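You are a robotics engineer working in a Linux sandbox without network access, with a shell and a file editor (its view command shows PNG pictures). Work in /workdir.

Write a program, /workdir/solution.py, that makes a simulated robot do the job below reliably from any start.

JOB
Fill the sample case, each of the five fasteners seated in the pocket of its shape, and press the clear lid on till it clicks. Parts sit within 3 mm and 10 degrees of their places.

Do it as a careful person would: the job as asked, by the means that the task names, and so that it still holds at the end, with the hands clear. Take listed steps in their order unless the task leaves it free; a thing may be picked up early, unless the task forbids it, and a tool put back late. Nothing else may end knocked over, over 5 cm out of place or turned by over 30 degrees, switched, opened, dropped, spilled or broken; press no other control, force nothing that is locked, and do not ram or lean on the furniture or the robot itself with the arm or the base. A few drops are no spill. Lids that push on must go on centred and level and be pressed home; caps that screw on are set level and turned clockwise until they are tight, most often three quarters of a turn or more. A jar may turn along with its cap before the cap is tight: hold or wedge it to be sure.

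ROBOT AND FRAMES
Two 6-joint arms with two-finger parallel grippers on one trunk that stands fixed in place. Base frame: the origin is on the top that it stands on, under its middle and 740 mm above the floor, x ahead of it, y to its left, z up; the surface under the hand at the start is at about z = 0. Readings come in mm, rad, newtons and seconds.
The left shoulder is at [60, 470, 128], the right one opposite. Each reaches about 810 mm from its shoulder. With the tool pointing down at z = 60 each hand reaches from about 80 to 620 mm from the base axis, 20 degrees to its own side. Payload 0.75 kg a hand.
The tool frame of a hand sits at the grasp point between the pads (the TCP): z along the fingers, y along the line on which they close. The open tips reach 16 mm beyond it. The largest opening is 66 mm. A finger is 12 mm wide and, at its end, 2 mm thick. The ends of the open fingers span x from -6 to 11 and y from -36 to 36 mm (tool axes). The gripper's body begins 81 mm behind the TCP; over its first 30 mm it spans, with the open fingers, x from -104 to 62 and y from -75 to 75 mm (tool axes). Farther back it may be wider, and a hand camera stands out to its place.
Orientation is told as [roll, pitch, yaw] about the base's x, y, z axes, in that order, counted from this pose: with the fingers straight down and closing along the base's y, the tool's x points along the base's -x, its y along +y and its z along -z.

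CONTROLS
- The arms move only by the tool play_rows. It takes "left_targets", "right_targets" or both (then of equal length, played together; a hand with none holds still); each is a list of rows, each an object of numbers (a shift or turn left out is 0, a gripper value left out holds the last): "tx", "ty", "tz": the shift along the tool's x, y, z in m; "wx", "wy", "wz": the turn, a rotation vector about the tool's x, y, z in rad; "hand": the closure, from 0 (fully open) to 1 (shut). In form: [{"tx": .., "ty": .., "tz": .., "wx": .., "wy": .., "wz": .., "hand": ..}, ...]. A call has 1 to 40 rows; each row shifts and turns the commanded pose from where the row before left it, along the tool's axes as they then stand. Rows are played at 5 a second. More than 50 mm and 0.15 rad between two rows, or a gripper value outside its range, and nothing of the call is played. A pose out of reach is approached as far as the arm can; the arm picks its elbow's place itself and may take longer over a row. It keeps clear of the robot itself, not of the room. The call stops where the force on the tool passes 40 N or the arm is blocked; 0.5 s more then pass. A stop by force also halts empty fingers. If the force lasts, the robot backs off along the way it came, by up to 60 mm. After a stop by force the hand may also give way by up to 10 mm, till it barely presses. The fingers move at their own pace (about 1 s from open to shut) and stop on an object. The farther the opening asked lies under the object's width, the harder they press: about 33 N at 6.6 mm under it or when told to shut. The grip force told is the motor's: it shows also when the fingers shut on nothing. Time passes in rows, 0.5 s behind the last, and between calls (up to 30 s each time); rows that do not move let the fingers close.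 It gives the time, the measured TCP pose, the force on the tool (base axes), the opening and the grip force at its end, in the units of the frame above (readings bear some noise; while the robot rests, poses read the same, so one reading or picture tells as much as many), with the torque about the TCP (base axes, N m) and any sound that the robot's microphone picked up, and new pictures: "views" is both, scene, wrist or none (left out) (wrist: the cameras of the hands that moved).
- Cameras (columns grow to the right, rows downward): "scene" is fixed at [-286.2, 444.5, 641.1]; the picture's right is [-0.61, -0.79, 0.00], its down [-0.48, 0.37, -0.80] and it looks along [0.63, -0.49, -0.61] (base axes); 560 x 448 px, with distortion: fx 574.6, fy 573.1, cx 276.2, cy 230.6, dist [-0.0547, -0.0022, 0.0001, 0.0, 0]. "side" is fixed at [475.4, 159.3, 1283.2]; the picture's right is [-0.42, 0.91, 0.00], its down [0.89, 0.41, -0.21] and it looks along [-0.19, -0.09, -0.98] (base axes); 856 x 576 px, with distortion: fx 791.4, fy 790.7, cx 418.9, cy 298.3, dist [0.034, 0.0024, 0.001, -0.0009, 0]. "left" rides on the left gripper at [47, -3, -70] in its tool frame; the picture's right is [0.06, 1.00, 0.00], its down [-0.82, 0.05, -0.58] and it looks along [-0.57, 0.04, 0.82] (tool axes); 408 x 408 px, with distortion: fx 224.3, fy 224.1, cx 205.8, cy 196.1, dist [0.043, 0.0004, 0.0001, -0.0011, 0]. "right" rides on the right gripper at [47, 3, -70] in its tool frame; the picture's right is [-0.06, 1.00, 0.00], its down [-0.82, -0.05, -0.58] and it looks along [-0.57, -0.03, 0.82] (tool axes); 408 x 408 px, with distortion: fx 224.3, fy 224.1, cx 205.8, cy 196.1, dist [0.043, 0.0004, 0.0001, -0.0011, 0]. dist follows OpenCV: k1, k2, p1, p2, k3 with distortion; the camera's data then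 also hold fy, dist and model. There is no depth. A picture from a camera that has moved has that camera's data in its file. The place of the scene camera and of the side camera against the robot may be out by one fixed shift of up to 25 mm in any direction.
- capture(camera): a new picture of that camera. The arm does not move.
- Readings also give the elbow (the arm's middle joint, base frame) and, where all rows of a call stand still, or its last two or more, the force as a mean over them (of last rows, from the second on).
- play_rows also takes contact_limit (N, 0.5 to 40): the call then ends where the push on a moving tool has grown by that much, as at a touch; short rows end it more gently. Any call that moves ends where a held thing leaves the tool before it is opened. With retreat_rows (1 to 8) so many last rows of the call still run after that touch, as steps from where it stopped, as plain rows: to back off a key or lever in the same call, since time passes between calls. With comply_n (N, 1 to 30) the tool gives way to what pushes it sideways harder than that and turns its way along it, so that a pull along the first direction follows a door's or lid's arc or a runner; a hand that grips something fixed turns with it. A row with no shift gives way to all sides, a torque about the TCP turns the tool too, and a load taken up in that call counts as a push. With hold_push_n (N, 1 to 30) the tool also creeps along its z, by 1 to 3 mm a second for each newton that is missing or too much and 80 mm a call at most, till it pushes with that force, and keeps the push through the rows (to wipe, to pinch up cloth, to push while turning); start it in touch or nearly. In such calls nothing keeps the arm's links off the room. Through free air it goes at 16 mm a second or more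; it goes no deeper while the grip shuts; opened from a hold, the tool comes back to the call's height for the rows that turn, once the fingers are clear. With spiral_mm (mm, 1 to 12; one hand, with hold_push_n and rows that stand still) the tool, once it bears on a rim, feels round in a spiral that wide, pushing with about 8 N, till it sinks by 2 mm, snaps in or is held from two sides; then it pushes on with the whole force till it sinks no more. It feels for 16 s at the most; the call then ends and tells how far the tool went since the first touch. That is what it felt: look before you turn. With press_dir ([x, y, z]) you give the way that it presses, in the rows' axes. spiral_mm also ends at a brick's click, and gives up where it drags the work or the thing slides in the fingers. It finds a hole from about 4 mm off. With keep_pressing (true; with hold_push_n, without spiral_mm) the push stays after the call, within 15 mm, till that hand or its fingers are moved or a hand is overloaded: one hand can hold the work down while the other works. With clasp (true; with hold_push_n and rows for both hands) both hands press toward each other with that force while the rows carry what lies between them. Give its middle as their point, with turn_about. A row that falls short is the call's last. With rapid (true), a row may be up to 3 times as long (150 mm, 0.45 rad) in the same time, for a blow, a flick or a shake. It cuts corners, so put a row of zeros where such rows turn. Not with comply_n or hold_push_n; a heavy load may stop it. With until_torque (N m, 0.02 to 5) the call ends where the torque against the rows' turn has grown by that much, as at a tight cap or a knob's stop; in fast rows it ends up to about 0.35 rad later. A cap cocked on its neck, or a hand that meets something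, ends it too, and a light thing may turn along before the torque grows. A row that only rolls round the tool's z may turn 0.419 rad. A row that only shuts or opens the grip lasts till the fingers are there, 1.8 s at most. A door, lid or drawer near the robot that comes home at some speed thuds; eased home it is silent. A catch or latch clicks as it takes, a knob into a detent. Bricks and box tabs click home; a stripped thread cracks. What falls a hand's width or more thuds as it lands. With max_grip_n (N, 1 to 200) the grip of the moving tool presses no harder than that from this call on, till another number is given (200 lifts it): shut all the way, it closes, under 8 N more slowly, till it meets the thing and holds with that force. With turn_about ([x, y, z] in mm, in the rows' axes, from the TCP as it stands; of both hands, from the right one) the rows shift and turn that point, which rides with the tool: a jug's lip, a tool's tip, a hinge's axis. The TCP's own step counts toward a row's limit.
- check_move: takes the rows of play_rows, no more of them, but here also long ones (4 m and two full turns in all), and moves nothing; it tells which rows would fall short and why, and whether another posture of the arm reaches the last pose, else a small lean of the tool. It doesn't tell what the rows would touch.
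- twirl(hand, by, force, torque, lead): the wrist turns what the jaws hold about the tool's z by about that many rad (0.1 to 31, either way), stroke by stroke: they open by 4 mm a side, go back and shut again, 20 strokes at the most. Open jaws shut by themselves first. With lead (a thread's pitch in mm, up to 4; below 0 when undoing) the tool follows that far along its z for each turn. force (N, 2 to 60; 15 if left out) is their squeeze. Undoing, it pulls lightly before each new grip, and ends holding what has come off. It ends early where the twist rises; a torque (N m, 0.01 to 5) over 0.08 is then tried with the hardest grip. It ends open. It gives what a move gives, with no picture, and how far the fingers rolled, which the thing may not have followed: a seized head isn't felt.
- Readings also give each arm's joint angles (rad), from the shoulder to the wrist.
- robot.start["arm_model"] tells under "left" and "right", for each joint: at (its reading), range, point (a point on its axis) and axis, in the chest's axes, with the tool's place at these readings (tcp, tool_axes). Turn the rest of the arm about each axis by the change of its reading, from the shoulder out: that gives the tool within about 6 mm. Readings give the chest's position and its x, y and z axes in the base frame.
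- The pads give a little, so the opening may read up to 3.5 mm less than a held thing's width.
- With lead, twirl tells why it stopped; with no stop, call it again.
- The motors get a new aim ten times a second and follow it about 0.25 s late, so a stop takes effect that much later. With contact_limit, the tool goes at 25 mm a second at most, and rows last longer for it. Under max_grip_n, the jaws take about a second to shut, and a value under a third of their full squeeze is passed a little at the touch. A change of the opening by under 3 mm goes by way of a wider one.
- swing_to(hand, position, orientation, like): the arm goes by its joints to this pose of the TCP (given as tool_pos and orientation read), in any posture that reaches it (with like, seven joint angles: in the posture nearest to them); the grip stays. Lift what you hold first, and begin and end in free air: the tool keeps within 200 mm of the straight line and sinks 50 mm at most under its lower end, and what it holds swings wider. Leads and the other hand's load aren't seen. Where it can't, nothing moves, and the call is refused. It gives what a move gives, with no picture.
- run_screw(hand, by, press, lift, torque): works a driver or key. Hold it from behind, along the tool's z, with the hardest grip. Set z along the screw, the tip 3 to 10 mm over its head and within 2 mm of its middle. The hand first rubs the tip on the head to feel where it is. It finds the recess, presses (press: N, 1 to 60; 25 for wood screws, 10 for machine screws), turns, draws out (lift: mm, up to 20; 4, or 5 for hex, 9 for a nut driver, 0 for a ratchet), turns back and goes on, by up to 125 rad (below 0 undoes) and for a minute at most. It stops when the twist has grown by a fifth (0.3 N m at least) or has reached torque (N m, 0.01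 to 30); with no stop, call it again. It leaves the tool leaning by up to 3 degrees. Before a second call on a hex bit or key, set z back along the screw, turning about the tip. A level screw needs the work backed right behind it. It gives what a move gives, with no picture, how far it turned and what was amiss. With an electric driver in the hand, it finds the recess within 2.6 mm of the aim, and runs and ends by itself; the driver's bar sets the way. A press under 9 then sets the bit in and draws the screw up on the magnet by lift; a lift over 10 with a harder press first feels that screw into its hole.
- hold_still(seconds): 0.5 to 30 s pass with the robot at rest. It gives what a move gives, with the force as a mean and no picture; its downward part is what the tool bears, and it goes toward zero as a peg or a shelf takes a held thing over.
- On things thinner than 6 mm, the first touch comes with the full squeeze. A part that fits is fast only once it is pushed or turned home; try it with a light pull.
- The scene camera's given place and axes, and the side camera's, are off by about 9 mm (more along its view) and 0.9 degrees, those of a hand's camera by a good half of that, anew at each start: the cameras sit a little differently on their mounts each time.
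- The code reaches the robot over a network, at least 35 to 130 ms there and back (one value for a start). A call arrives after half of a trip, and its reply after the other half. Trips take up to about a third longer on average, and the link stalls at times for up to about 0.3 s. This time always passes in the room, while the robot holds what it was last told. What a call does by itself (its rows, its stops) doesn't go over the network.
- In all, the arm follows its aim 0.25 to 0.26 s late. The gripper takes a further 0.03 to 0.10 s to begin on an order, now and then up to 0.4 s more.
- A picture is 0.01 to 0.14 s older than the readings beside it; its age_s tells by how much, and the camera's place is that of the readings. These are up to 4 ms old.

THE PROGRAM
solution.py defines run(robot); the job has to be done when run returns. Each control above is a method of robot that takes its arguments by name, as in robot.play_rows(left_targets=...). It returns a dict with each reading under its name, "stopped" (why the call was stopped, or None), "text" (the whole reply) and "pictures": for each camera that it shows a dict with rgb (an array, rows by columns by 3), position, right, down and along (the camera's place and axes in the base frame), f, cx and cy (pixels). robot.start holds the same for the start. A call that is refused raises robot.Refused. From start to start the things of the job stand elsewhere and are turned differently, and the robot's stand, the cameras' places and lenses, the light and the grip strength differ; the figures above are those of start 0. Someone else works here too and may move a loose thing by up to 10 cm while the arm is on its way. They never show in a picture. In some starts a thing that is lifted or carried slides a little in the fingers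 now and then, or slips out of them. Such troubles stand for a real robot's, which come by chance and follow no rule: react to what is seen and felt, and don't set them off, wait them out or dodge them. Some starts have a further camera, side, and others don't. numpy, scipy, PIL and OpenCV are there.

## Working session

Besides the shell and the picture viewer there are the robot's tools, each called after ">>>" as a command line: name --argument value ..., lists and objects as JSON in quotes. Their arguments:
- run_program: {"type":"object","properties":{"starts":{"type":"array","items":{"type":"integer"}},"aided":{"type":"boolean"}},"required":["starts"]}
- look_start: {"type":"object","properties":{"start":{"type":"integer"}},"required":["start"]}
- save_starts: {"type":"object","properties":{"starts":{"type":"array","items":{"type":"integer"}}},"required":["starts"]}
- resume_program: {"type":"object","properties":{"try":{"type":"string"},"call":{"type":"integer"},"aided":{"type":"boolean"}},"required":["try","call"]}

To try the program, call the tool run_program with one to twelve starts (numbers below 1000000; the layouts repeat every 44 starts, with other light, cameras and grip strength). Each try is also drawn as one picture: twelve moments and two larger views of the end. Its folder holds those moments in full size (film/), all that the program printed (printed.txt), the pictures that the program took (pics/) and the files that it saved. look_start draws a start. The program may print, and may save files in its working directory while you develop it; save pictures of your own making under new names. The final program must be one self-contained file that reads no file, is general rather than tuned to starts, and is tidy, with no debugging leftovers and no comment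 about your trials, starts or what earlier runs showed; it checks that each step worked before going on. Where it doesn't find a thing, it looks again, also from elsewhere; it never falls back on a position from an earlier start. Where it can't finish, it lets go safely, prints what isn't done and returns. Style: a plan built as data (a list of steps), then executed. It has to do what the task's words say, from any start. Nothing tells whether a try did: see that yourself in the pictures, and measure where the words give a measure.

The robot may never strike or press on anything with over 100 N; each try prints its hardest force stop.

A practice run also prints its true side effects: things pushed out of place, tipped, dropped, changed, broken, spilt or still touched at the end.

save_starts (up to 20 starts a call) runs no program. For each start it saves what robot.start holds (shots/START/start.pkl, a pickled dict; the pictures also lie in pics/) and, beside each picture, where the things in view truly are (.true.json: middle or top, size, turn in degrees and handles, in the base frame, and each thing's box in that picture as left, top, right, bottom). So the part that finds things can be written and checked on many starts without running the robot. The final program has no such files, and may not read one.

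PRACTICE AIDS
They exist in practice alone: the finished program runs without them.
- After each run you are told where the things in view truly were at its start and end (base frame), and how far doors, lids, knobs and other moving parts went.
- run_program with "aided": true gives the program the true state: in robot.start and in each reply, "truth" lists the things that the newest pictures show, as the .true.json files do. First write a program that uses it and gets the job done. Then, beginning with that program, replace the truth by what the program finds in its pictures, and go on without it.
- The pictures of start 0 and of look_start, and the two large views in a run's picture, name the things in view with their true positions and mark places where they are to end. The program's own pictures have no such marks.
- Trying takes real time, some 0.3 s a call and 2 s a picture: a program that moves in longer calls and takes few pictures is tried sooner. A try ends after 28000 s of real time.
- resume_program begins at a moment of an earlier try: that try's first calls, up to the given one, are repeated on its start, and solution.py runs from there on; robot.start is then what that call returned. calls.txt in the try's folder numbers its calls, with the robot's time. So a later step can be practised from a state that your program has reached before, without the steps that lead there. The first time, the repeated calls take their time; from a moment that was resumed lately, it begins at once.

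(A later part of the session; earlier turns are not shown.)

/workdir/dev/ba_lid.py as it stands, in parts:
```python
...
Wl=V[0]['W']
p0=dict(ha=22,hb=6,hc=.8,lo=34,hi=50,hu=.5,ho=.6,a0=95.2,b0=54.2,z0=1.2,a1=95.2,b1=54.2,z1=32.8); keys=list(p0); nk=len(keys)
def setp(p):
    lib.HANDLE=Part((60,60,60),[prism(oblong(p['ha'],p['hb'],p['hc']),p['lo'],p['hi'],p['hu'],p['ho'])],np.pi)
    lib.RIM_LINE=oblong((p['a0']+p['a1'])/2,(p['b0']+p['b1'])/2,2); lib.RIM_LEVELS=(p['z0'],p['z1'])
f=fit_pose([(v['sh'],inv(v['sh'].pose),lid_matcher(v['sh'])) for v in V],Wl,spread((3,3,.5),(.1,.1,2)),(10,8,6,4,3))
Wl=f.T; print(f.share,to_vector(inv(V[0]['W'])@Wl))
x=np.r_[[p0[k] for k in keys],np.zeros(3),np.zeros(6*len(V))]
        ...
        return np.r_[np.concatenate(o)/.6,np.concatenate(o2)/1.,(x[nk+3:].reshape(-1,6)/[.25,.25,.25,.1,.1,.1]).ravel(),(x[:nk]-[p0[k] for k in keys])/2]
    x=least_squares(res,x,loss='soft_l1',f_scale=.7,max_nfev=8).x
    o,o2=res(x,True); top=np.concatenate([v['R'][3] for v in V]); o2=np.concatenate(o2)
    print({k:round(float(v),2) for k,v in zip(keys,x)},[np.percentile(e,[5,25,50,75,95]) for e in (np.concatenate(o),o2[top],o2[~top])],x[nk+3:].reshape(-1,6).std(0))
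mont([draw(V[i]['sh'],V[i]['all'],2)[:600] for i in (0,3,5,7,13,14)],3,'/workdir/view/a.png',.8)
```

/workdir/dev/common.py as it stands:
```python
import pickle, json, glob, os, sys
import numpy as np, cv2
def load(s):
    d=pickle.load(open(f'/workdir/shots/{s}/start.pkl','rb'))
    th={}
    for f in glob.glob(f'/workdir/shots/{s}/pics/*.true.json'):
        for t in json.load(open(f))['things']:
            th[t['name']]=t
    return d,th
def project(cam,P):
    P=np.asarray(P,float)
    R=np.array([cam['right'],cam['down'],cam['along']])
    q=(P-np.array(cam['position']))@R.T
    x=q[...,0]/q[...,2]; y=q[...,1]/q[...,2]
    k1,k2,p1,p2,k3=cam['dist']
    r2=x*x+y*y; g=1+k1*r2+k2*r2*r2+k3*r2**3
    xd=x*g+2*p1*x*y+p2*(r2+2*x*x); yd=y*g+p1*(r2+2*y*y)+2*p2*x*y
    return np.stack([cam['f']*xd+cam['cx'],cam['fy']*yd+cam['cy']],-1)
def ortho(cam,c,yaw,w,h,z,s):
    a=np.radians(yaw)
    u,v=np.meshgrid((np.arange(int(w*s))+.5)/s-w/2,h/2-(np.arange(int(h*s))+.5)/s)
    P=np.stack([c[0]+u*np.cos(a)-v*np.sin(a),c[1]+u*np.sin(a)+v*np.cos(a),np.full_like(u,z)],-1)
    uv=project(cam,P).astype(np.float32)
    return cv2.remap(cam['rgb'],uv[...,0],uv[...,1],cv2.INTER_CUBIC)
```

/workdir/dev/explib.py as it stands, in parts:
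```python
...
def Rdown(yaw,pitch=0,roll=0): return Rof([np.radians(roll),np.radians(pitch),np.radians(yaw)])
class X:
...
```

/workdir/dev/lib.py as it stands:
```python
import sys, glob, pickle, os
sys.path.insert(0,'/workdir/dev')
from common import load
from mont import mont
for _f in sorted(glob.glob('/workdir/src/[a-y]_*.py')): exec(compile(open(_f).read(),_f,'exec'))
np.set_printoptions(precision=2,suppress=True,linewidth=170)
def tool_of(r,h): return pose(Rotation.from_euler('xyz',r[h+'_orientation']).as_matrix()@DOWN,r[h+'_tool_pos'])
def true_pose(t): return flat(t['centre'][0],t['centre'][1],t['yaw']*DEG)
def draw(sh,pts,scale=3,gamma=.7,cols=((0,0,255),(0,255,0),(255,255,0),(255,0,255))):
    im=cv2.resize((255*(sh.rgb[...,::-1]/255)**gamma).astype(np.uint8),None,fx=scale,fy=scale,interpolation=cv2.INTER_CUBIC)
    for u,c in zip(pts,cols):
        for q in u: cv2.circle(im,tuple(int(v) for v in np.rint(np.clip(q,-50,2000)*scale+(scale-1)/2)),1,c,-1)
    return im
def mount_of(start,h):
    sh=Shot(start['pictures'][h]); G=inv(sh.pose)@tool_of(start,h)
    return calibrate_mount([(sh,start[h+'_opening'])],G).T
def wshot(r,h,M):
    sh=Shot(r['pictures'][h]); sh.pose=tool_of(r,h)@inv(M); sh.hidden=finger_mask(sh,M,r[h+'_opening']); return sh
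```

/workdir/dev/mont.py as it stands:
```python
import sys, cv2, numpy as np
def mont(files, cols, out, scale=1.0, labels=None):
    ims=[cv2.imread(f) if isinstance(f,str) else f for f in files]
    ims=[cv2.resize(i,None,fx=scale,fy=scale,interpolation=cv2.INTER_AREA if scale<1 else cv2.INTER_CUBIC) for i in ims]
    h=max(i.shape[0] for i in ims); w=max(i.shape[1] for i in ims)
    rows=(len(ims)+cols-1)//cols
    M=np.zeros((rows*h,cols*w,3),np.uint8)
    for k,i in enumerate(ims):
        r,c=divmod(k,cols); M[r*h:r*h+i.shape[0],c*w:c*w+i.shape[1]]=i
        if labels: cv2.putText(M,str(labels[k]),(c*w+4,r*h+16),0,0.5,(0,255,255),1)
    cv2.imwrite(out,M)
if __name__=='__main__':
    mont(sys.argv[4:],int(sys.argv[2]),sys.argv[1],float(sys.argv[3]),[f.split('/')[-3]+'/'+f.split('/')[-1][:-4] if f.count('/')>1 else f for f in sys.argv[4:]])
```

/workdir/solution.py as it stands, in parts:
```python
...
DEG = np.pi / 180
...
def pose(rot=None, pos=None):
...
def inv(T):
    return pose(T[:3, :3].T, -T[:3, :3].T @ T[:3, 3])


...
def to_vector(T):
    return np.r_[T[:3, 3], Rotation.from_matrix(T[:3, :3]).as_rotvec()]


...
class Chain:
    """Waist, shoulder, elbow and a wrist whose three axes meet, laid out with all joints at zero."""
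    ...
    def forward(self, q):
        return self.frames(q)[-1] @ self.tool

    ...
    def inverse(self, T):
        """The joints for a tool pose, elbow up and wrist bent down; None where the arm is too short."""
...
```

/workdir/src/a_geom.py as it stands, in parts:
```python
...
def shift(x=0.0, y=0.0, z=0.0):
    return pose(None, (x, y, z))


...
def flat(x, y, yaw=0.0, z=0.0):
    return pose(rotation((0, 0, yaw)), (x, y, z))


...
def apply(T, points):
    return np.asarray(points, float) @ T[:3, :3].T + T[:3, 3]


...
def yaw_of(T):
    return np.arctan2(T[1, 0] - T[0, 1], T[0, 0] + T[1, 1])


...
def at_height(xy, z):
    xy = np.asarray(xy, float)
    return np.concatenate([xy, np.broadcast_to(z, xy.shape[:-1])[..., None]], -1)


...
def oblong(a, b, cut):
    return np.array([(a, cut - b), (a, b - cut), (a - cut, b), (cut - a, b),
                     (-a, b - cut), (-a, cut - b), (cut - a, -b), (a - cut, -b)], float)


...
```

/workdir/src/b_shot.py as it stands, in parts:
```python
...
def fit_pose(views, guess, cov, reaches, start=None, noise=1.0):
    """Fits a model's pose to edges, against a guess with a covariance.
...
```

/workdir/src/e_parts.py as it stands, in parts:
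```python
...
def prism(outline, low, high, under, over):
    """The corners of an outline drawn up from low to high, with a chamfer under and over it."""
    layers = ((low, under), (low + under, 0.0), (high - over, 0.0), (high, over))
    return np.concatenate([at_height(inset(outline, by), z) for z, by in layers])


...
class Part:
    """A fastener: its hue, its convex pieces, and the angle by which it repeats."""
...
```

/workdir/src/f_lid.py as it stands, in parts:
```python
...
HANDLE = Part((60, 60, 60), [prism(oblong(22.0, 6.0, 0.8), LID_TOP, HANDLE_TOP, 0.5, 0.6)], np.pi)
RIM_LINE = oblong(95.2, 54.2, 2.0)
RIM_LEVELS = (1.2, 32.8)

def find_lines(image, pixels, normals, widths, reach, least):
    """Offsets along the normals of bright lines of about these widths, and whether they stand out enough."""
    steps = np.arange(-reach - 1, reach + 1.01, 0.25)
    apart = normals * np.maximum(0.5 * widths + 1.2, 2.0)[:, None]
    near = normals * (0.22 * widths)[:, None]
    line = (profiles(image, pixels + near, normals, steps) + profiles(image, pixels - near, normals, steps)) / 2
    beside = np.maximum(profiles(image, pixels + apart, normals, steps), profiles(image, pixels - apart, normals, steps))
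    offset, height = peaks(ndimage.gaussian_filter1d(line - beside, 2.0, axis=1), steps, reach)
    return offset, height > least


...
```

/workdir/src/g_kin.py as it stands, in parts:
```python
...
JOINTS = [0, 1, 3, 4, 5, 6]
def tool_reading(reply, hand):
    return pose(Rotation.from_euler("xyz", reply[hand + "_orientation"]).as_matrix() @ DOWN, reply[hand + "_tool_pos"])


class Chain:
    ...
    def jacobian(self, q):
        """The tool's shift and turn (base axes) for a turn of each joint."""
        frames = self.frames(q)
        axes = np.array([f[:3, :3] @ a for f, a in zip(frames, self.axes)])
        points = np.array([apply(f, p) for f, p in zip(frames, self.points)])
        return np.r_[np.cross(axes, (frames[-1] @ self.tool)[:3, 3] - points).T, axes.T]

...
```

View /workdir/view/a.png

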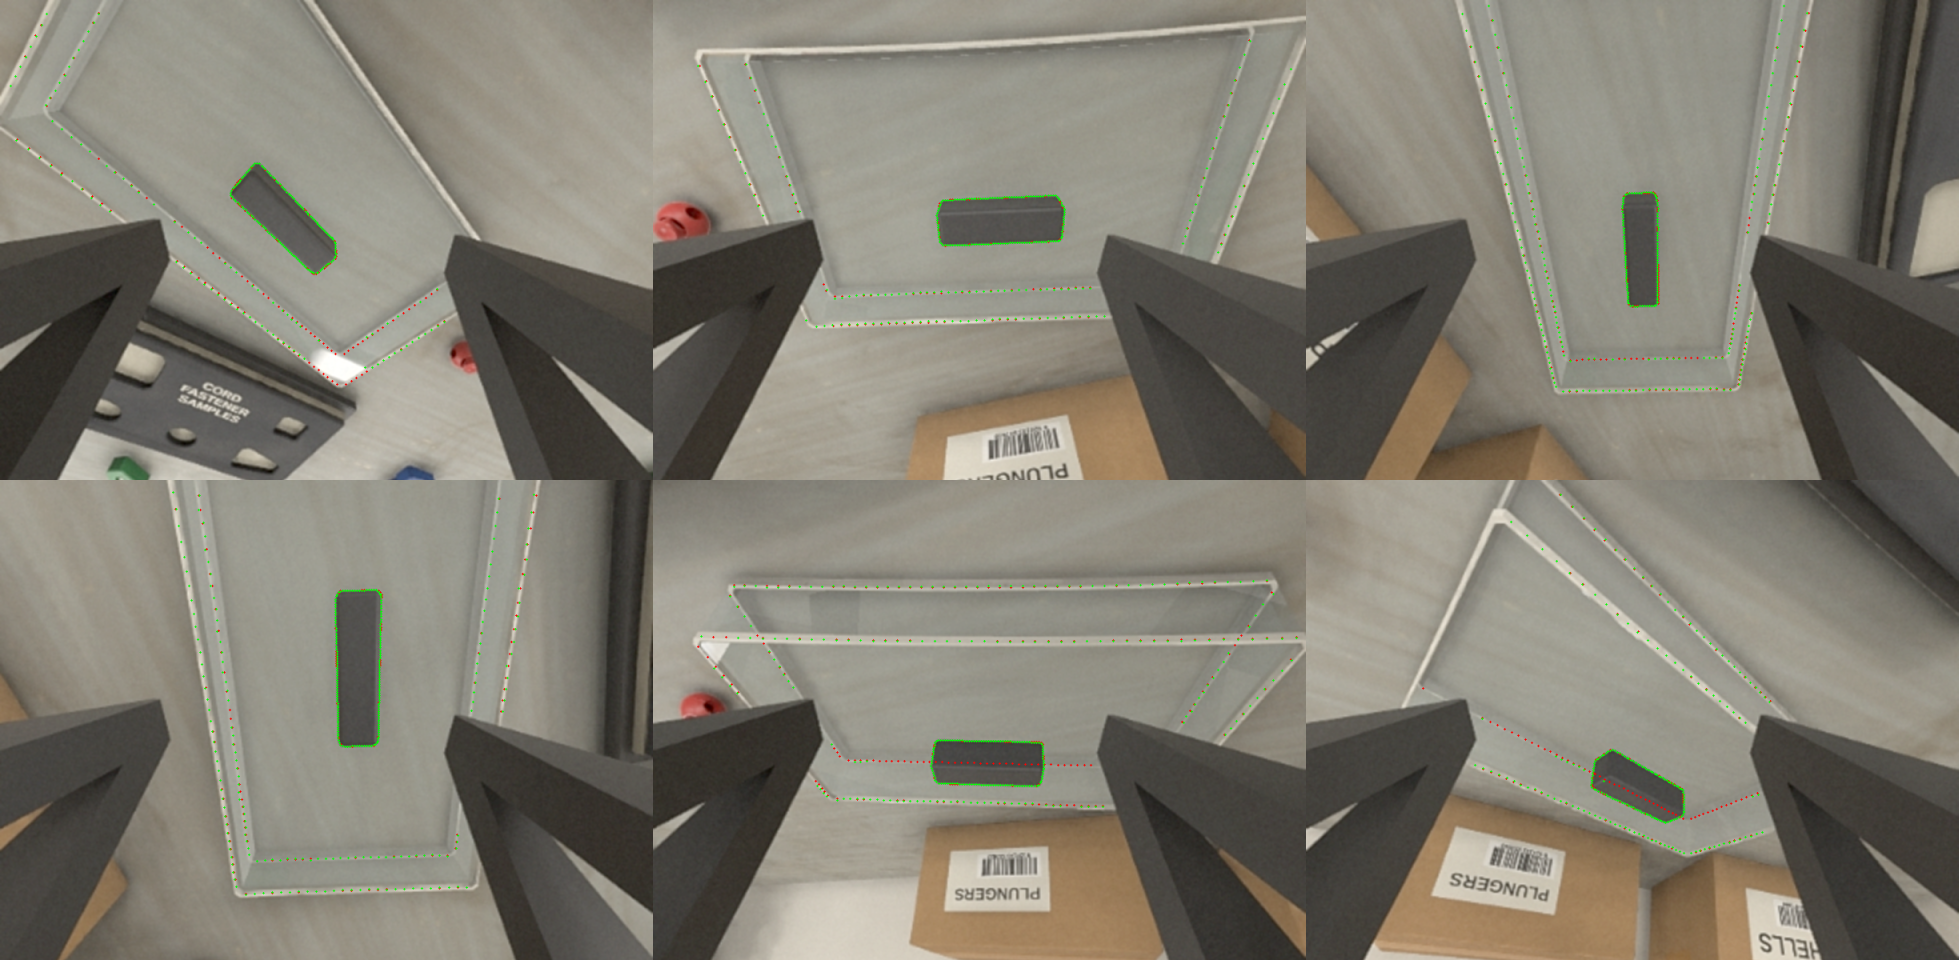

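```bash
cd /workdir/dev; python - <<'EOF'
s=open('ba_lid.py').read()
s=s.replace("ha=22,hb=6,hc=.8,lo=34,hi=50,hu=.5,ho=.6,a0=95.2,b0=54.2,z0=1.2,a1=95.2,b1=54.2,z1=32.8","ha=23.5,hb=6.8,hc=1.2,lo=35,hi=50,hu=0,ho=1.5,a0=96,b0=55,z0=2,a1=96,b1=55,z1=33")
s=s.replace("f=fit_pose(","setp(p0)\nf=fit_pose(").replace("Wl=f.T;","Wl=flat(f.T[0,3],f.T[1,3],yaw_of(f.T));").replace("max_nfev=8","max_nfev=20")
s=s.replace("mont([draw","print(x[nk:nk+3]); print(x[nk+3:].reshape(-1,6))\nmont([draw")
open('ba_lid.py','w').write(s)
EOF
python ba_lid.py
```

```text
0.6387646432374867 [-3.84 -4.04  0.    0.    0.   -0.01]
{'ha': 23.86, 'hb': 6.85, 'hc': 1.27, 'lo': 36.07, 'hi': 51.51, 'hu': 0.17, 'ho': 2.06, 'a0': 96.95, 'b0': 55.55, 'z0': 5.48, 'a1': 97.07, 'b1': 55.52, 'z1': 33.81} [array([-0.28, -0.08,  0.01,  0.08,  0.19]), array([-0.63, -0.28, -0.06,  0.26,  0.87]), array([-0.66, -0.23,  0.03,  0.26,  0.69])] [0.24 0.23 0.18 0.17 0.16 0.11]
{'ha': 23.85, 'hb': 6.85, 'hc': 1.29, 'lo': 35.88, 'hi': 51.41, 'hu': 0.41, 'ho': 1.92, 'a0': 96.91, 'b0': 55.53, 'z0': 5.57, 'a1': 97.08, 'b1': 55.52, 'z1': 33.87} [array([-0.28, -0.08,  0.01,  0.09,  0.21]), array([-0.63, -0.3 , -0.07,  0.25,  0.93]), array([-0.64, -0.22,  0.03,  0.26,  0.7 ])] [0.25 0.24 0.23 0.17 0.17 0.12]
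{'ha': 23.84, 'hb': 6.85, 'hc': 1.27, 'lo': 36.02, 'hi': 51.46, 'hu': 0.28, 'ho': 1.95, 'a0': 96.89, 'b0': 55.52, 'z0': 5.6, 'a1': 97.07, 'b1': 55.52, 'z1': 33.9} [array([-0.29, -0.08,  0.01,  0.09,  0.2 ]), array([-0.63, -0.3 , -0.08,  0.25,  0.91]), array([-0.65, -0.21,  0.03,  0.25,  0.71])] [0.26 0.25 0.23 0.17 0.17 0.12]
[ 0.48 -0.36  0.02]
[[ 0.04 -0.67  0.45 -0.47  0.03 -0.25]
 [-0.08  0.04 -0.03 -0.2  -0.2  -0.19]
 [-0.55 -0.07  0.31 -0.06 -0.01 -0.03]
 [ 0.07 -0.09  0.13  0.12 -0.2  -0.05]
 [ 0.05 -0.38  0.07 -0.    0.03  0.05]
 [-0.05  0.03  0.01 -0.03  0.08  0.21]
 [-0.26 -0.24  0.09 -0.21  0.18  0.14]
 [ 0.09  0.3   0.05  0.16  0.18  0.05]
 [-0.47  0.06 -0.22  0.21  0.2   0.11]
 [-0.01  0.18 -0.19  0.18 -0.17  0.01]
 [ 0.19 -0.02 -0.08  0.02 -0.26 -0.05]
 [ 0.24  0.06 -0.15 -0.08 -0.39 -0.09]
 [-0.52 -0.02  0.08 -0.05 -0.07  0.01]
 [ 0.01  0.33 -0.36  0.12 -0.14 -0.07]
 [ 0.25  0.1  -0.43  0.1   0.05  0.07]]
```

```bash
cd /workdir; python - <<'EOF'
s=open('src/f_lid.py').read()
a=s.index('LID = '); b=s.index('def find_lines')
s=s[:a]+'''LID = oblong(96.8, 55.4, 2.0)
LID_TOP, HANDLE_TOP, RIM = 35.2, 50.7, 2.5
HANDLE = Part((60, 60, 60), [prism(oblong(23.8, 6.83, 1.3), LID_TOP, HANDLE_TOP, 0.3, 1.9)], np.pi)
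RIM_LEVELS = (4.9, 33.2)


'''+s[b:].replace('RIM_LINE','LID')
open('src/f_lid.py','w').write(s)
EOF
cat > dev/t22.py <<'EOF'
from lib import *
import json
from collections import defaultdict
def things(s):
    out={}
    for f in glob.glob(f'/workdir/shots/{s}/pics/*.true.json'):
        for t in json.load(open(f))['things']: out[(t['name'],tuple(t['centre']))]=t
    return list(out.values())
def poly(t): return apply(true_pose(t),at_height(oblong(t['size'][0]/2,t['size'][1]/2,.01),0))[:,:2]
def dist(P,c): return -cv2.pointPolygonTest(P.astype(np.float32),(float(c[0]),float(c[1])),True)
JOB=['sample case','case lid','two-hole stopper','ball stopper','wheel stopper','strap buckle','cube stopper']
D=defaultdict(list)
for s in range(44):
    T=things(s)
    for a in T:
        if a['name'] not in JOB: continue
        kind='part' if a['name'] in JOB[2:] else a['name']
        pts=[a['centre']] if kind!='sample case' else [apply(true_pose(a),[*m,0]) for m,_ in POCKETS.values()]
        for b in T:
            if b is a: continue
            kb=('part' if b['name'] in JOB[2:] else b['name'])+(str(b['size'][2]) if 'carton' in b['name'] else '')
            D[kind,kb].append((round(min(dist(poly(b),c) for c in pts)),s))
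        D[kind,'pole'].append((round(min(np.hypot(c[0],c[1]) for c in pts)),s))
        D[kind,'Lsh'].append((round(min(np.hypot(c[0]-60,c[1]-470) for c in pts)),s))
for k,v in sorted(D.items()):
    v=sorted(v)
    if v[0][0]<220: print(k,v[:9])
EOF
cd dev; python t22.py
```

```text
('case lid', 'leaflet') [(199, 18), (257, 23), (264, 9), (329, 17), (346, 31), (360, 38), (396, 25), (399, 37), (404, 16)]
('case lid', 'part') [(94, 34), (108, 35), (111, 11), (112, 25), (112, 43), (115, 24), (116, 31), (117, 11), (117, 23)]
('case lid', 'pole') [(198, 2), (331, 35), (386, 23), (389, 11), (391, 16), (412, 31), (414, 43), (415, 9), (426, 25)]
('case lid', 'sample case') [(82, 41), (87, 0), (95, 29), (98, 20), (98, 40), (106, 35), (110, 16), (110, 39), (112, 38)]
('case lid', 'scrap tray') [(166, 23), (188, 18), (208, 9), (244, 43), (252, 2), (261, 24), (264, 17), (273, 10), (276, 34)]
('case lid', 'stock carton100.0') [(82, 38), (89, 7), (95, 1), (95, 5), (98, 12), (105, 28), (106, 10), (106, 25), (111, 0)]
('case lid', 'stock carton120.0') [(97, 28), (105, 3), (111, 42), (127, 33), (130, 8), (147, 4), (153, 15), (158, 36), (161, 5)]
('part', 'Lsh') [(123, 42), (138, 1), (139, 37), (145, 31), (155, 15), (163, 5), (183, 3), (202, 25), (204, 20)]
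('part', 'case lid') [(27, 14), (38, 31), (39, 17), (42, 0), (53, 34), (53, 39), (54, 5), (54, 19), (55, 36)]
('part', 'leaflet') [(185, 20), (195, 17), (198, 20), (201, 25), (225, 26), (229, 3), (231, 8), (231, 18), (245, 40)]
('part', 'part') [(37, 3), (37, 13), (38, 31), (40, 6), (40, 13), (41, 31), (41, 43), (42, 30), (43, 3)]
('part', 'pole') [(73, 37), (94, 14), (104, 27), (105, 26), (108, 9), (109, 20), (110, 13), (114, 7), (115, 25)]
('part', 'sample case') [(30, 11), (31, 26), (42, 28), (42, 36), (43, 29), (43, 33), (45, 20), (45, 21), (47, 28)]
('part', 'scrap tray') [(58, 0), (66, 11), (73, 19), (74, 22), (76, 32), (79, 17), (79, 20), (80, 22), (80, 36)]
('part', 'stock carton100.0') [(61, 31), (65, 41), (72, 21), (78, 19), (85, 5), (89, 0), (91, 15), (100, 14), (106, 4)]
('part', 'stock carton120.0') [(49, 14), (88, 23), (102, 0), (106, 21), (125, 34), (130, 12), (140, 11), (152, 31), (155, 37)]
('sample case', 'Lsh') [(129, 11), (132, 9), (174, 23), (186, 31), (197, 18), (224, 40), (241, 2), (246, 39), (249, 20)]
('sample case', 'case lid') [(56, 0), (69, 39), (75, 29), (76, 14), (76, 41), (80, 20), (83, 19), (83, 35), (86, 13)]
('sample case', 'part') [(59, 29), (61, 26), (63, 8), (64, 33), (67, 11), (67, 38), (71, 28), (73, 36), (73, 39)]
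('sample case', 'pole') [(108, 43), (124, 25), (147, 30), (159, 5), (159, 15), (161, 22), (169, 12), (170, 41), (171, 3)]
('sample case', 'scrap tray') [(133, 43), (139, 30), (173, 5), (222, 36), (225, 26), (231, 0), (235, 19), (244, 41), (250, 6)]
('sample case', 'stock carton100.0') [(109, 35), (165, 21), (224, 38), (226, 0), (236, 2), (243, 28), (247, 31), (259, 29), (270, 32)]
('sample case', 'stock carton120.0') [(86, 16), (154, 35), (198, 31), (217, 21), (256, 37), (260, 38), (267, 0), (268, 28), (270, 34)]
```

```bash
cd /workdir; cat > dev/e5.py <<'EOF'
def run(robot):
    x=X(robot); h='left'; C=Chain(robot.start,h)
    print(C.limits, C.points, C.wrist_in_tool, C.axes)
    def chk(p,R):
        q1=C.inverse(pose(R,p+[0,0,80])); q0=C.inverse(pose(x.cmd[h][1],x.cmd[h][0]))
        if q1 is None: return 'noik'
        Ts=[C.forward(q0+(q1-q0)*k/8) for k in range(9)]+[pose(R,p+[0,0,80-20*k]) for k in range(1,5)]
        rows=[dict(zip(('tx','ty','tz','wx','wy','wz'),(to_vector(inv(a)@b)/[1000,1000,1000,1,1,1]).tolist())) for a,b in zip(Ts,Ts[1:])]
        r=robot.check_move(left_targets=rows)
        return r
    out=[]
    def test(tag,p,R):
        r=chk(np.array(p,float),R); out.append((tag,p,R,r if isinstance(r,str) else dict(r)))
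    S=C.shoulder
    for az in (-45,):
        for rr in (120,150,180,210,250):
            for yaw in (0,45,90,135,170):
                for pitch,roll in ((0,0),(15,0),(-15,0),(30,0),(-30,0)):
                    test(('base',rr,yaw,pitch),[S[0]+rr*np.cos(az*DEG),S[1]+rr*np.sin(az*DEG),23],Rdown(az+yaw,pitch,roll))
    for px,py in ((0,0),(0,50),(75,0),(50,55),(0,75),(0,110),(110,0),(80,80),(75,-30),(40,-100)):
        for yaw in (-180,-135,-90,-45,0,45):
            test(('pole',px,py,yaw),[px,py,23],Rdown(yaw,0,0))
    pickle.dump(out,open('checks.pkl','wb'))
    print(out[0][3],out[-1][3])
EOF
cat > dev/mk.sh <<'EOF'
#!/bin/bash
# experiment build: library + explib + given file
cat /workdir/src/[a-y]_*.py /workdir/dev/explib.py /workdir/dev/$1 > /workdir/solution.py
EOF
chmod +x dev/mk.sh; dev/mk.sh e5.py
```

```text
(no output)
```

>>> run_program --starts '[39]' --aided true

```text
start 39: the program ran to its end; ended at 16 s after 185 calls; force stops 0; side effects: none; picture: runs/009_start39/film.png
truly, at the start (base frame, mm): sample case middle [280.0, 261.0, 11.0], turned -94.0 degrees; two-hole stopper middle [197.0, 31.0, 7.0], turned 29.0 degrees; ball stopper middle [414.0, 125.0, 11.0], turned -75.0 degrees; wheel stopper middle [162.0, 285.0, 7.0], turned 36.0 degrees; strap buckle middle [266.0, 56.0, 7.0], turned -7.0 degrees; cube stopper middle [143.0, 172.0, 11.0], turned 136.0 degrees; case lid middle [450.0, 270.0, 25.0], turned 74.0 degrees; spool middle [305.0, -550.0, 29.0], turned -90.0 degrees; dispenser foot middle [325.0, -380.0, 49.0], turned -90.0 degrees; empty spool middle [415.0, -620.0, 29.0], turned -90.0 degrees; leaflet middle [604.0, -380.0, 133.0], turned -90.0 degrees; scrap tray middle [335.0, -180.0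, 13.0], turned -90.0 degrees; stock carton middle [655.0, 250.0, 50.0], turned -93.0 degrees; stock carton middle [645.0, 520.0, 60.0], turned -88.0 degrees
truly, at the end (base frame, mm): sample case middle [280.0, 261.0, 11.0], turned -94.0 degrees; two-hole stopper middle [197.0, 31.0, 7.0], turned 29.0 degrees; ball stopper middle [414.0, 125.0, 11.0], turned -75.0 degrees; wheel stopper middle [162.0, 285.0, 7.0], turned 36.0 degrees; strap buckle middle [266.0, 56.0, 7.0], turned -7.0 degrees; cube stopper middle [143.0, 172.0, 11.0], turned 136.0 degrees; case lid middle [450.0, 270.0, 25.0], turned 74.0 degrees; spool middle [305.0, -550.0, 29.0], turned -90.0 degrees; dispenser foot middle [325.0, -380.0, 49.0], turned -90.0 degrees; empty spool middle [415.0, -620.0, 29.0], turned -90.0 degrees; leaflet middle [604.0, -380.0, 133.0], turned -90.0 degrees; scrap tray middle [335.0, -180.0, 13.0], turned -90.0 degrees; stock carton middle [655.0, 250.0, 50.0], turned -93.0 degrees; stock carton middle [645.0, 520.0, 60.0], turned -88.0 degrees
: [0.0, 265.0]}, {'name': 'scrap tray', 'centre': [335.0, -180.0, 13.0], 'size': [140.0, 140.0, 25.0], 'yaw': -90.0, 'tilt': 0, 'foot_top_z': [0.0, 25.0]}, {'name': 'stock carton', 'centre': [655.0, 250.0, 50.0], 'size': [180.0, 120.0, 100.0], 'yaw': -93.0, 'tilt': 0, 'foot_top_z': [0.0, 100.0]}, {'name': 'stock carton', 'centre': [645.0, 520.0, 60.0], 'size': [220.0, 140.0, 120.0], 'yaw': -88.0, 'tilt': 0, 'foot_top_z': [0.0, 120.0]}], 'pictures': {}} {'stopped': None, 'text': 'every row is in reach', 'every row is in reach': '', 'truth': [{'name': 'sample case', 'centre': [280.0, 261.0, 11.0], 'size': [200.0, 118.0, 21.0], 'yaw': -94.0, 'tilt': 0, 'foot_top_z': [0.0, 21.0]}, {'name': 'two-hole stopper', 'centre': [197.0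, 31.0, 7.0], 'size': [36.0, 20.0, 14.0], 'yaw': 29.0, 'tilt': 0, 'foot_top_z': [0.0, 14.0]}, {'name': 'ball stopper', 'centre': [414.0, 125.0, 11.0], 'size': [19.0, 19.0, 21.0], 'yaw': -75.0, 'tilt': 0, 'foot_top_z': [0.0, 21.0]}, {'name': 'wheel stopper', 'centre': [162.0, 285.0, 7.0], 'size': [34.0, 28.0, 14.0], 'yaw': 36.0, 'tilt': 0, 'foot_top_z': [0.0, 14.0]}, {'name': 'strap buckle', 'centre': [266.0, 56.0, 7.0], 'size': [50.0, 32.0, 13.0], 'yaw': -7.0, 'tilt': 0, 'foot_top_z': [0.0, 13.0]}, {'name': 'cube stopper', 'centre': [143.0, 172.0, 11.0], 'size': [19.0, 19.0, 21.0], 'yaw': 136.0, 'tilt': 0, 'foot_top_z': [0.0, 21.0]}, {'name': 'case lid', 'centre': [450.0, 270.0, 25.0], 'size': [193.0, 111.0, 50.0], 'yaw': 74.0, 'tilt': 0, 'foot_top_z': [0.0, 50.0]}, {'name': 'spool', 'centre': [305.0, -550.0, 29.0], 'size': [56.0, 53.0, 58.0], 'yaw': -90.0, 'tilt': 0, 'foot_top_z': [0.0, 58.0]}, {'name': 'dispenser foot', 'centre': [325.0, -380.0, 49.0], 'size': [130.0, 130.0, 98.0], 'yaw': -90.0, 'tilt': 0, 'foot_top_z': [0.0, 98.0]}, {'name': 'empty spool', 'centre': [415.0, -620.0, 29.0], 'size': [56.0, 53.0, 58.0], 'yaw': -90.0, 'tilt': 0, 'foot_top_z': [0.0, 58.0]}, {'name': 'leaflet', 'centre': [604.0, -380.0, 133.0], 'size': [420.0, 193.0, 265.0], 'yaw': -90.0, 'tilt': 0, 'foot_top_z': [0.0, 265.0]}, {'name': 'scrap tray', 'centre': [335.0, -180.0, 13.0], 'size': [140.0, 140.0, 25.0], 'yaw': -90.0, 'tilt': 0, 'foot_top_z': [0.0, 25.0]}, {'name': 'stock carton', 'centre': [655.0, 250.0, 50.0], 'size': [180.0, 120.0, 100.0], 'yaw': -93.0, 'tilt': 0, 'foot_top_z': [0.0, 100.0]}, {'name': 'stock carton', 'centre': [645.0, 520.0, 60.0], 'size': [220.0, 140.0, 120.0], 'yaw': -88.0, 'tilt': 0, 'foot_top_z': [0.0, 120.0]}], 'pictures': {}}
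```

```bash
cd /workdir; head -c 1200 runs/009_start39/printed.txt; echo; python - <<'EOF'
import pickle,re
o=pickle.load(open('runs/009_start39/checks.pkl','rb'))
for tag,p,R,r in o:
    t=r if isinstance(r,str) else r['text']
    if 'every row' not in t: print(tag,t[:170])
print(len(o))
EOF
```

```text
[[-3.05433  3.05433]
 [-1.81514  1.22173]
 [ 0.03491  3.10669]
 [-3.05433  3.05433]
 [-1.8326   2.19911]
 [-3.05433  3.05433]] [[ 60.1        470.1         80.        ]
 [ 60.1        470.1        128.        ]
 [119.66200033 470.0844258  428.02964499]
 [119.71219097 470.13223068 628.06335514]
 [119.63326733 470.13393361 728.04577243]
 [119.6094132  470.13710779 832.85616992]] [-1.04512929e-01  8.47137305e-02 -1.99819821e+02] [[ 0.00000000e+00  0.00000000e+00 -1.00000000e+00]
 [-7.29711119e-05  9.99999997e-01 -7.96803597e-18]
 [-7.29711119e-05  9.99999997e-01 -1.81881818e-17]
 [-2.92908239e-05 -1.61031012e-05 -9.99999999e-01]
 [-1.20926352e-04  9.99999992e-01  4.04838233e-05]
 [-4.76045045e-05  8.24590044e-05 -9.99999995e-01]]
{'stopped': None, 'text': "left hand would fall short: row 9, 10, 11, 12 (row 9: the arm would meet the robot's body; short by 5.0 mm and 0.0 rad; no clear posture reaches the last pose from here; it does with the tool turned by [0.0, 0.262, 0.0] rad about the base axes)", 'left hand would fall short': "row 9, 10, 11, 12 (row 9: the arm would meet the robot's body; short by 5.0 mm and 0.0 rad; no clear posture reaches the last pose from here; it does with the
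('base', 120, 0, 0) left hand would fall short: row 9, 10, 11, 12 (row 9: the arm would meet the robot's body; short by 5.0 mm and 0.0 rad; no clear posture reaches the last pose from here; 
('base', 120, 0, 15) left hand would fall short: row 9, 10, 11, 12 (row 9: the arm would meet the robot's body; short by 15.0 mm and 0.0 rad; another posture of the arm reaches the last pose)
('base', 120, 0, -15) left hand would fall short: row 10, 11, 12 (row 10: the arm would meet the robot's body; short by 20.0 mm and 0.0 rad; no clear posture reaches the last pose from here)
('base', 120, 0, 30) left hand would fall short: row 9, 10, 11, 12 (row 9: the arm would meet the robot's body; short by 13.0 mm and 0.0 rad; another posture of the arm reaches the last pose)
('base', 120, 0, -30) left hand would fall short: row 9, 10, 11, 12 (row 9: the arm would meet the robot's body; short by 17.0 mm and 0.0 rad; no clear posture reaches the last pose from here)
('base', 120, 45, 0) left hand would fall short: row 9, 10, 11, 12 (row 9: the arm would meet the robot's body; short by 18.0 mm and 0.0 rad; no clear posture reaches the last pose from here)
('base', 120, 45, 15) left hand would fall short: row 9, 10, 11, 12 (row 9: the arm would meet the robot's body; short by 18.0 mm and 0.0 rad; no clear posture reaches the last pose from here)
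('base', 120, 45, -15) left hand would fall short: row 9, 10, 11, 12 (row 9: the arm would meet the robot's body; short by 20.0 mm and 0.0 rad; no clear posture reaches the last pose from here)
('base', 120, 45, 30) left hand would fall short: row 9, 10, 11, 12 (row 9: the arm would meet the robot's body; short by 18.0 mm and 0.0 rad; no clear posture reaches the last pose from here)
('base', 120, 45, -30) left hand would fall short: row 8, 9, 10, 11, 12 (row 8: the arm would meet the robot's body; short by 13.0 mm and 0.052 rad; no clear posture reaches the last pose from 
('base', 120, 90, 0) left hand would fall short: row 9, 10, 11, 12 (row 9: the arm would meet the robot's body; short by 19.0 mm and 0.0 rad; no clear posture reaches the last pose from here)
('base', 120, 90, 15) left hand would fall short: row 9, 10, 11, 12 (row 9: the arm would meet the robot's body; short by 19.0 mm and 0.0 rad; no clear posture reaches the last pose from here)
('base', 120, 90, -15) left hand would fall short: row 9, 10, 11, 12 (row 9: the arm would meet the robot's body; short by 20.0 mm and 0.0 rad; no clear posture reaches the last pose from here)
('base', 120, 90, 30) left hand would fall short: row 9, 10, 11, 12 (row 9: the arm would meet the robot's body; short by 18.0 mm and 0.0 rad; no clear posture reaches the last pose from here)
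('base', 120, 90, -30) left hand would fall short: row 9, 10, 11, 12 (row 9: the arm would meet the robot's body; short by 20.0 mm and 0.0 rad; no clear posture reaches the last pose from here)
('base', 120, 135, 0) left hand would fall short: row 9, 10, 11, 12 (row 9: the arm would meet the robot's body; short by 17.0 mm and 0.0 rad; no clear posture reaches the last pose from here)
('base', 120, 135, 15) left hand would fall short: row 9, 10, 11, 12 (row 9: the arm would meet the robot's body; short by 17.0 mm and 0.0 rad; no clear posture reaches the last pose from here)
('base', 120, 135, -15) left hand would fall short: row 9, 10, 11, 12 (row 9: the arm would meet the robot's body; short by 18.0 mm and 0.0 rad; no clear posture reaches the last pose from here)
('base', 120, 135, 30) left hand would fall short: row 8, 9, 10, 11, 12 (row 8: the arm would meet the robot's body; short by 8.0 mm and 0.07 rad; no clear posture reaches the last pose from he
('base', 120, 135, -30) left hand would fall short: row 9, 10, 11, 12 (row 9: the arm would meet the robot's body; short by 19.0 mm and 0.0 rad; no clear posture reaches the last pose from here)
('base', 120, 170, 0) left hand would fall short: row 10, 11, 12 (row 10: the arm would meet the robot's body; short by 9.0 mm and 0.0 rad; no clear posture reaches the last pose from here; it
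('base', 120, 170, 15) left hand would fall short: row 8, 9, 10, 11, 12 (row 8: the arm would meet the robot's body; short by 6.0 mm and 0.052 rad; no clear posture reaches the last pose from h
('base', 120, 170, 30) left hand would fall short: row 8, 9, 10, 11, 12 (row 8: the arm would meet the robot's body; short by 16.0 mm and 0.175 rad; no clear posture reaches the last pose from 
('base', 150, 0, -15) left hand would fall short: row 12 (row 12: the arm would meet the robot's body; short by 6.0 mm and 0.0 rad; no clear posture reaches the last pose from here; it does wi
('base', 150, 0, -30) left hand would fall short: row 10, 11, 12 (row 10: the arm would meet the robot's body; short by 9.0 mm and 0.0 rad; no clear posture reaches the last pose from here; it
('base', 150, 45, 0) left hand would fall short: row 10, 11, 12 (row 10: the arm would meet the robot's body; short by 18.0 mm and 0.0 rad; no clear posture reaches the last pose from here; i
('base', 150, 45, 15) left hand would fall short: row 10, 11, 12 (row 10: the arm would meet the robot's body; short by 15.0 mm and 0.0 rad; no clear posture reaches the last pose from here; i
('base', 150, 45, -15) left hand would fall short: row 10, 11, 12 (row 10: the arm would meet the robot's body; short by 20.0 mm and 0.0 rad; no clear posture reaches the last pose from here)
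('base', 150, 45, 30) left hand would fall short: row 9, 10, 11 (row 9: the arm would meet the robot's body; short by 8.0 mm and 0.0 rad; another posture of the arm reaches the last pose)
('base', 150, 45, -30) left hand would fall short: row 9, 10, 11, 12 (row 9: the arm would meet the robot's body; short by 5.0 mm and 0.0 rad; no clear posture reaches the last pose from here)
('base', 150, 90, 0) left hand would fall short: row 9, 10, 11, 12 (row 9: the arm would meet the robot's body; short by 12.0 mm and 0.0 rad; no clear posture reaches the last pose from here)
('base', 150, 90, 15) left hand would fall short: row 9, 10, 11, 12 (row 9: the arm would meet the robot's body; short by 12.0 mm and 0.0 rad; no clear posture reaches the last pose from here)
('base', 150, 90, -15) left hand would fall short: row 9, 10, 11, 12 (row 9: the arm would meet the robot's body; short by 12.0 mm and 0.0 rad; no clear posture reaches the last pose from here)
('base', 150, 90, 30) left hand would fall short: row 9, 10, 11, 12 (row 9: the arm would meet the robot's body; short by 10.0 mm and 0.0 rad; no clear posture reaches the last pose from here)
('base', 150, 90, -30) left hand would fall short: row 9, 10, 11, 12 (row 9: the arm would meet the robot's body; short by 13.0 mm and 0.0 rad; no clear posture reaches the last pose from here)
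('base', 150, 135, 0) left hand would fall short: row 11, 12 (row 11: the arm would meet the robot's body; short by 21.0 mm and 0.0 rad; no clear posture reaches the last pose from here; it do
('base', 150, 135, 15) left hand would fall short: row 10, 11, 12 (row 10: the arm would meet the robot's body; short by 9.0 mm and 0.0 rad; no clear posture reaches the last pose from here)
('base', 150, 135, -15) left hand would fall short: row 12 (row 12: the arm would meet the robot's body; short by 22.0 mm and 0.0 rad; no clear posture reaches the last pose from here; it does w
('base', 150, 135, 30) left hand would fall short: row 10, 11, 12 (row 10: the arm would meet the robot's body; short by 15.0 mm and 0.0 rad; no clear posture reaches the last pose from here)
('base', 150, 170, 15) left hand would fall short: row 10, 11, 12 (row 10: the arm would meet the robot's body; short by 19.0 mm and 0.0 rad; no clear posture reaches the last pose from here; i
('base', 150, 170, 30) left hand would fall short: row 8, 9, 10, 11, 12 (row 8: the arm would meet the robot's body; short by 9.0 mm and 0.105 rad; no clear posture reaches the last pose from h
('base', 180, 0, -15) left hand would fall short: row 12 (row 12: the arm would meet the robot's body; short by 6.0 mm and 0.0 rad; no clear posture reaches the last pose from here; it does wi
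('base', 180, 0, -30) left hand would fall short: row 11, 12 (row 11: the arm would meet the robot's body; short by 6.0 mm and 0.0 rad; no clear posture reaches the last pose from here; it doe
('base', 180, 45, -15) left hand would fall short: row 11, 12 (row 11: the arm would meet the robot's body; short by 5.0 mm and 0.0 rad; no clear posture reaches the last pose from here; it doe
('base', 180, 45, -30) left hand would fall short: row 11, 12 (row 11: the arm would meet the robot's body; short by 19.0 mm and 0.0 rad; no clear posture reaches the last pose from here; it do
('base', 180, 135, 15) left hand would fall short: row 12 (row 12: the arm would meet the robot's body; short by 16.0 mm and 0.0 rad; no clear posture reaches the last pose from here; it does w
('base', 180, 135, 30) left hand would fall short: row 11, 12 (row 11: the arm would meet the robot's body; short by 14.0 mm and 0.0 rad; no clear posture reaches the last pose from here; it do
('base', 180, 170, 15) left hand would fall short: row 12 (row 12: the arm would meet the robot's body; short by 24.0 mm and 0.0 rad; no clear posture reaches the last pose from here; it does w
('base', 180, 170, 30) left hand would fall short: row 9, 10, 11, 12 (row 9: the arm would meet the robot's body; short by 5.0 mm and 0.0 rad; no clear posture reaches the last pose from here; 
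('base', 210, 0, -30) left hand would fall short: row 12 (row 12: the arm would meet the robot's body; short by 18.0 mm and 0.0 rad; no clear posture reaches the last pose from here; it does w
('base', 210, 170, 30) left hand would fall short: row 10, 11, 12 (row 10: the arm would meet the robot's body; short by 4.0 mm and 0.0 rad; no clear posture reaches the last pose from here; it
('base', 250, 170, 30) left hand would fall short: row 11, 12 (row 11: the arm would meet the robot's body; short by 8.0 mm and 0.0 rad; no clear posture reaches the last pose from here; it doe
('pole', 0, 0, -180) left hand would fall short: row 7, 8, 9, 10, 11, 12 (row 7: the arm would meet the robot's body; short by 5.0 mm and 0.035 rad; no clear posture reaches the last pose fro
('pole', 0, 0, -135) left hand would fall short: row 8, 9, 10, 11, 12 (row 8: the arm would meet the robot's body; short by 47.0 mm and 0.175 rad; no clear posture reaches the last pose from 
('pole', 0, 0, -90) left hand would fall short: row 8, 9, 10, 11, 12 (row 8: the arm would meet the robot's body; short by 63.0 mm and 0.157 rad; no clear posture reaches the last pose from 
('pole', 0, 0, -45) left hand would fall short: row 8, 9, 10, 11, 12 (row 8: the arm would meet the robot's body; short by 49.0 mm and 0.07 rad; no clear posture reaches the last pose from h
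('pole', 0, 0, 0) left hand would fall short: row 8, 9, 10, 11, 12 (row 8: the arm would meet the robot's body; short by 49.0 mm and 0.0 rad; no clear posture reaches the last pose from he
('pole', 0, 0, 45) left hand would fall short: row 8, 9, 10, 11, 12 (row 8: the arm would meet the robot's body; short by 35.0 mm and 0.052 rad; no clear posture reaches the last pose from 
('pole', 0, 50, -180) left hand would fall short: row 8, 9, 10, 11, 12 (row 8: the arm would meet the robot's body; short by 74.0 mm and 0.401 rad; no clear posture reaches the last pose from 
('pole', 0, 50, -135) left hand would fall short: row 8, 9, 10, 11, 12 (row 8: the arm would meet the robot's body; short by 50.0 mm and 0.209 rad; no clear posture reaches the last pose from 
('pole', 0, 50, -90) left hand would fall short: row 8, 9, 10, 11, 12 (row 8: the arm would meet the robot's body; short by 14.0 mm and 0.035 rad; no clear posture reaches the last pose from 
('pole', 0, 50, -45) left hand would fall short: row 8, 9, 10, 11, 12 (row 8: the arm would meet the robot's body; short by 47.0 mm and 0.07 rad; no clear posture reaches the last pose from h
('pole', 0, 50, 0) left hand would fall short: row 8, 9, 10, 11, 12 (row 8: the arm would meet the robot's body; short by 31.0 mm and 0.0 rad; no clear posture reaches the last pose from he
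('pole', 0, 50, 45) left hand would fall short: row 8, 9, 10, 11, 12 (row 8: the arm would meet the robot's body; short by 29.0 mm and 0.035 rad; no clear posture reaches the last pose from 
('pole', 75, 0, -180) left hand would fall short: row 8, 9, 10, 11, 12 (row 8: the arm would meet the robot's body; short by 16.0 mm and 0.087 rad; no clear posture reaches the last pose from 
('pole', 75, 0, -135) left hand would fall short: row 11, 12 (row 11: the arm would meet the robot's body; short by 12.0 mm and 0.0 rad; no clear posture reaches the last pose from here)
('pole', 75, 0, -90) left hand would fall short: row 10, 11, 12 (row 10: the arm would meet the robot's body; short by 13.0 mm and 0.0 rad; no clear posture reaches the last pose from here)
('pole', 75, 0, -45) left hand would fall short: row 11, 12 (row 11: the arm would meet the robot's body; short by 18.0 mm and 0.0 rad; no clear posture reaches the last pose from here)
('pole', 75, 0, 45) left hand would fall short: row 11, 12 (row 11: the arm would meet the robot's body; short by 19.0 mm and 0.0 rad; no clear posture reaches the last pose from here)
('pole', 50, 55, -180) left hand would fall short: row 11, 12 (row 11: the arm would meet the robot's body; short by 18.0 mm and 0.0 rad; no clear posture reaches the last pose from here)
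('pole', 50, 55, -135) left hand would fall short: row 8, 9, 10, 11, 12 (row 8: the arm would meet the robot's body; short by 14.0 mm and 0.07 rad; no clear posture reaches the last pose from h
('pole', 50, 55, -90) left hand would fall short: row 11, 12 (row 11: the arm would meet the robot's body; short by 17.0 mm and 0.0 rad; no clear posture reaches the last pose from here)
('pole', 50, 55, -45) left hand would fall short: row 9, 10, 11, 12 (row 9: the arm would meet the robot's body; short by 20.0 mm and 0.0 rad; no clear posture reaches the last pose from here)
('pole', 50, 55, 0) left hand would fall short: row 11, 12 (row 11: the arm would meet the robot's body; short by 19.0 mm and 0.0 rad; no clear posture reaches the last pose from here)
('pole', 50, 55, 45) left hand would fall short: row 12 (row 12: the arm would meet the robot's body; short by 18.0 mm and 0.0 rad; no clear posture reaches the last pose from here; it does w
('pole', 0, 75, -180) left hand would fall short: row 8, 9, 10, 11, 12 (row 8: the arm would meet the robot's body; short by 13.0 mm and 0.07 rad; no clear posture reaches the last pose from h
('pole', 0, 75, -135) left hand would fall short: row 8, 9, 10, 11, 12 (row 8: the arm would meet the robot's body; short by 53.0 mm and 0.227 rad; no clear posture reaches the last pose from 
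('pole', 0, 75, -90) left hand would fall short: row 9, 10, 11, 12 (row 9: the arm would meet the robot's body; short by 20.0 mm and 0.0 rad; no clear posture reaches the last pose from here;
('pole', 0, 75, -45) left hand would fall short: row 8, 9, 10, 11, 12 (row 8: the arm would meet the robot's body; short by 26.0 mm and 0.035 rad; no clear posture reaches the last pose from 
('pole', 0, 75, 0) left hand would fall short: row 8, 9, 10, 11, 12 (row 8: the arm would meet the robot's body; short by 17.0 mm and 0.0 rad; no clear posture reaches the last pose from he
('pole', 0, 75, 45) left hand would fall short: row 11, 12 (row 11: the arm would meet the robot's body; short by 19.0 mm and 0.0 rad; no clear posture reaches the last pose from here)
('pole', 0, 110, -135) left hand would fall short: row 8, 9, 10, 11, 12 (row 8: the arm would meet the robot's body; short by 31.0 mm and 0.157 rad; another posture of the arm reaches the last 
('pole', 0, 110, -90) left hand would fall short: row 9, 10, 11, 12 (row 9: the arm would meet the robot's body; short by 21.0 mm and 0.0 rad; no clear posture reaches the last pose from here;
('pole', 110, 0, -180) left hand would fall short: row 12 (row 12: the arm would meet the robot's body; short by 20.0 mm and 0.0 rad; no clear posture reaches the last pose from here; it does w
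('pole', 80, 80, -135) left hand would fall short: row 11, 12 (row 11: the arm would meet the robot's body; short by 13.0 mm and 0.0 rad; no clear posture reaches the last pose from here; it do
('pole', 75, -30, -180) left hand would fall short: row 8, 9, 10, 11, 12 (row 8: the arm would meet the robot's body; short by 10.0 mm and 0.052 rad; no clear posture reaches the last pose from 
('pole', 75, -30, -135) left hand would fall short: row 11, 12 (row 11: the arm would meet the robot's body; short by 23.0 mm and 0.0 rad; no clear posture reaches the last pose from here)
('pole', 75, -30, -90) left hand would fall short: row 10, 11, 12 (row 10: the arm would meet the robot's body; short by 5.0 mm and 0.0 rad; no clear posture reaches the last pose from here)
('pole', 75, -30, 45) left hand would fall short: row 10, 11, 12 (row 10: the arm would meet the robot's body; short by 4.0 mm and 0.0 rad; no clear posture reaches the last pose from here)
185
```

```bash
cd /workdir; cat > dev/e6.py <<'EOF'
def run(robot):
    h='left'; C=Chain(robot.start,h); rng=np.random.default_rng(0)
    cmd=[tool_reading(robot.start,h)]; out=[]
    robot.play_rows(right_targets=[dict(ty=-.03)]*6)
    def play(qs,tag):
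        rows=[]
        for q in qs:
            T=C.forward(q); rows.append(dict(zip(('tx','ty','tz','wx','wy','wz'),(to_vector(inv(cmd[0])@T)/[1000,1000,1000,1,1,1]).tolist()))); cmd[0]=T
        r=robot.play_rows(left_targets=rows); qm=C.inverse(tool_reading(r,h)); out.append((tag,qs[-1].copy(),qm,np.array(r['left_joint angles'])[JOINTS],r['time'],r['stopped'])); return qm
    def line(a,b,n): return [a+(b-a)*(k+1)/n for k in range(n)]
    for rr in (220,380,540):
        az=-55*DEG; T=pose(Rdown(-30),[60+rr*np.cos(az),470+rr*np.sin(az),110]); q=C.inverse(T); up=C.inverse(shift(z=20)@T)
        play(line(C.inverse(cmd[0]),up,15),'go')
        J=C.jacobian(q)
        for n,name in ((4,'desc4'),(1,'desc1'),(10,'desc10')):
            for k in range(8):
                d=np.linalg.solve(J,np.r_[rng.uniform(-2,2,3),0,0,rng.uniform(-.02,.02)])
                play(line(C.inverse(cmd[0]),up+d,2)+[up+d]+line(up+d,q+d,n),(rr,name))
        side=np.array([-15,-50,40,-30,30,-30])/1000*[1,400/rr,1,1,1,1]
        for k in range(8):
            d=np.linalg.solve(J,np.r_[rng.uniform(-2,2,3),0,0,rng.uniform(-.02,.02)])
            play([q+d+side]*3+line(q+d+side,q+d,4),(rr,'side'))
        W=np.array([0,0,0,1,1,1.])
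        for name,seq in (('w_step',[-30,-30,0]),('w_ramp',[-30,-30,-24,-18,-12,-6,0]),('w_dith',[24,-21,18,-15,13,-11,9,-7,5,-3,0]),('w_dith2',[20,20,-16,-16,13,13,-10,-10,8,8,-6,-6,4,4,0])):
            for k in range(8):
                d=W*rng.uniform(-8,8,6)/1000
                play([q+d+W*s/1000 for s in seq],(rr,name))
        base=q+d
        for k in range(8): base=base+np.array([0,2/rr,0,0,0,0]); play([base],(rr,'shoulder'))
        play([base],(rr,'rest')); play([base]*10,(rr,'rest'))
    pickle.dump(out,open('out.pkl','wb'))
EOF
dev/mk.sh e6.py
```

```text
(no output)
```

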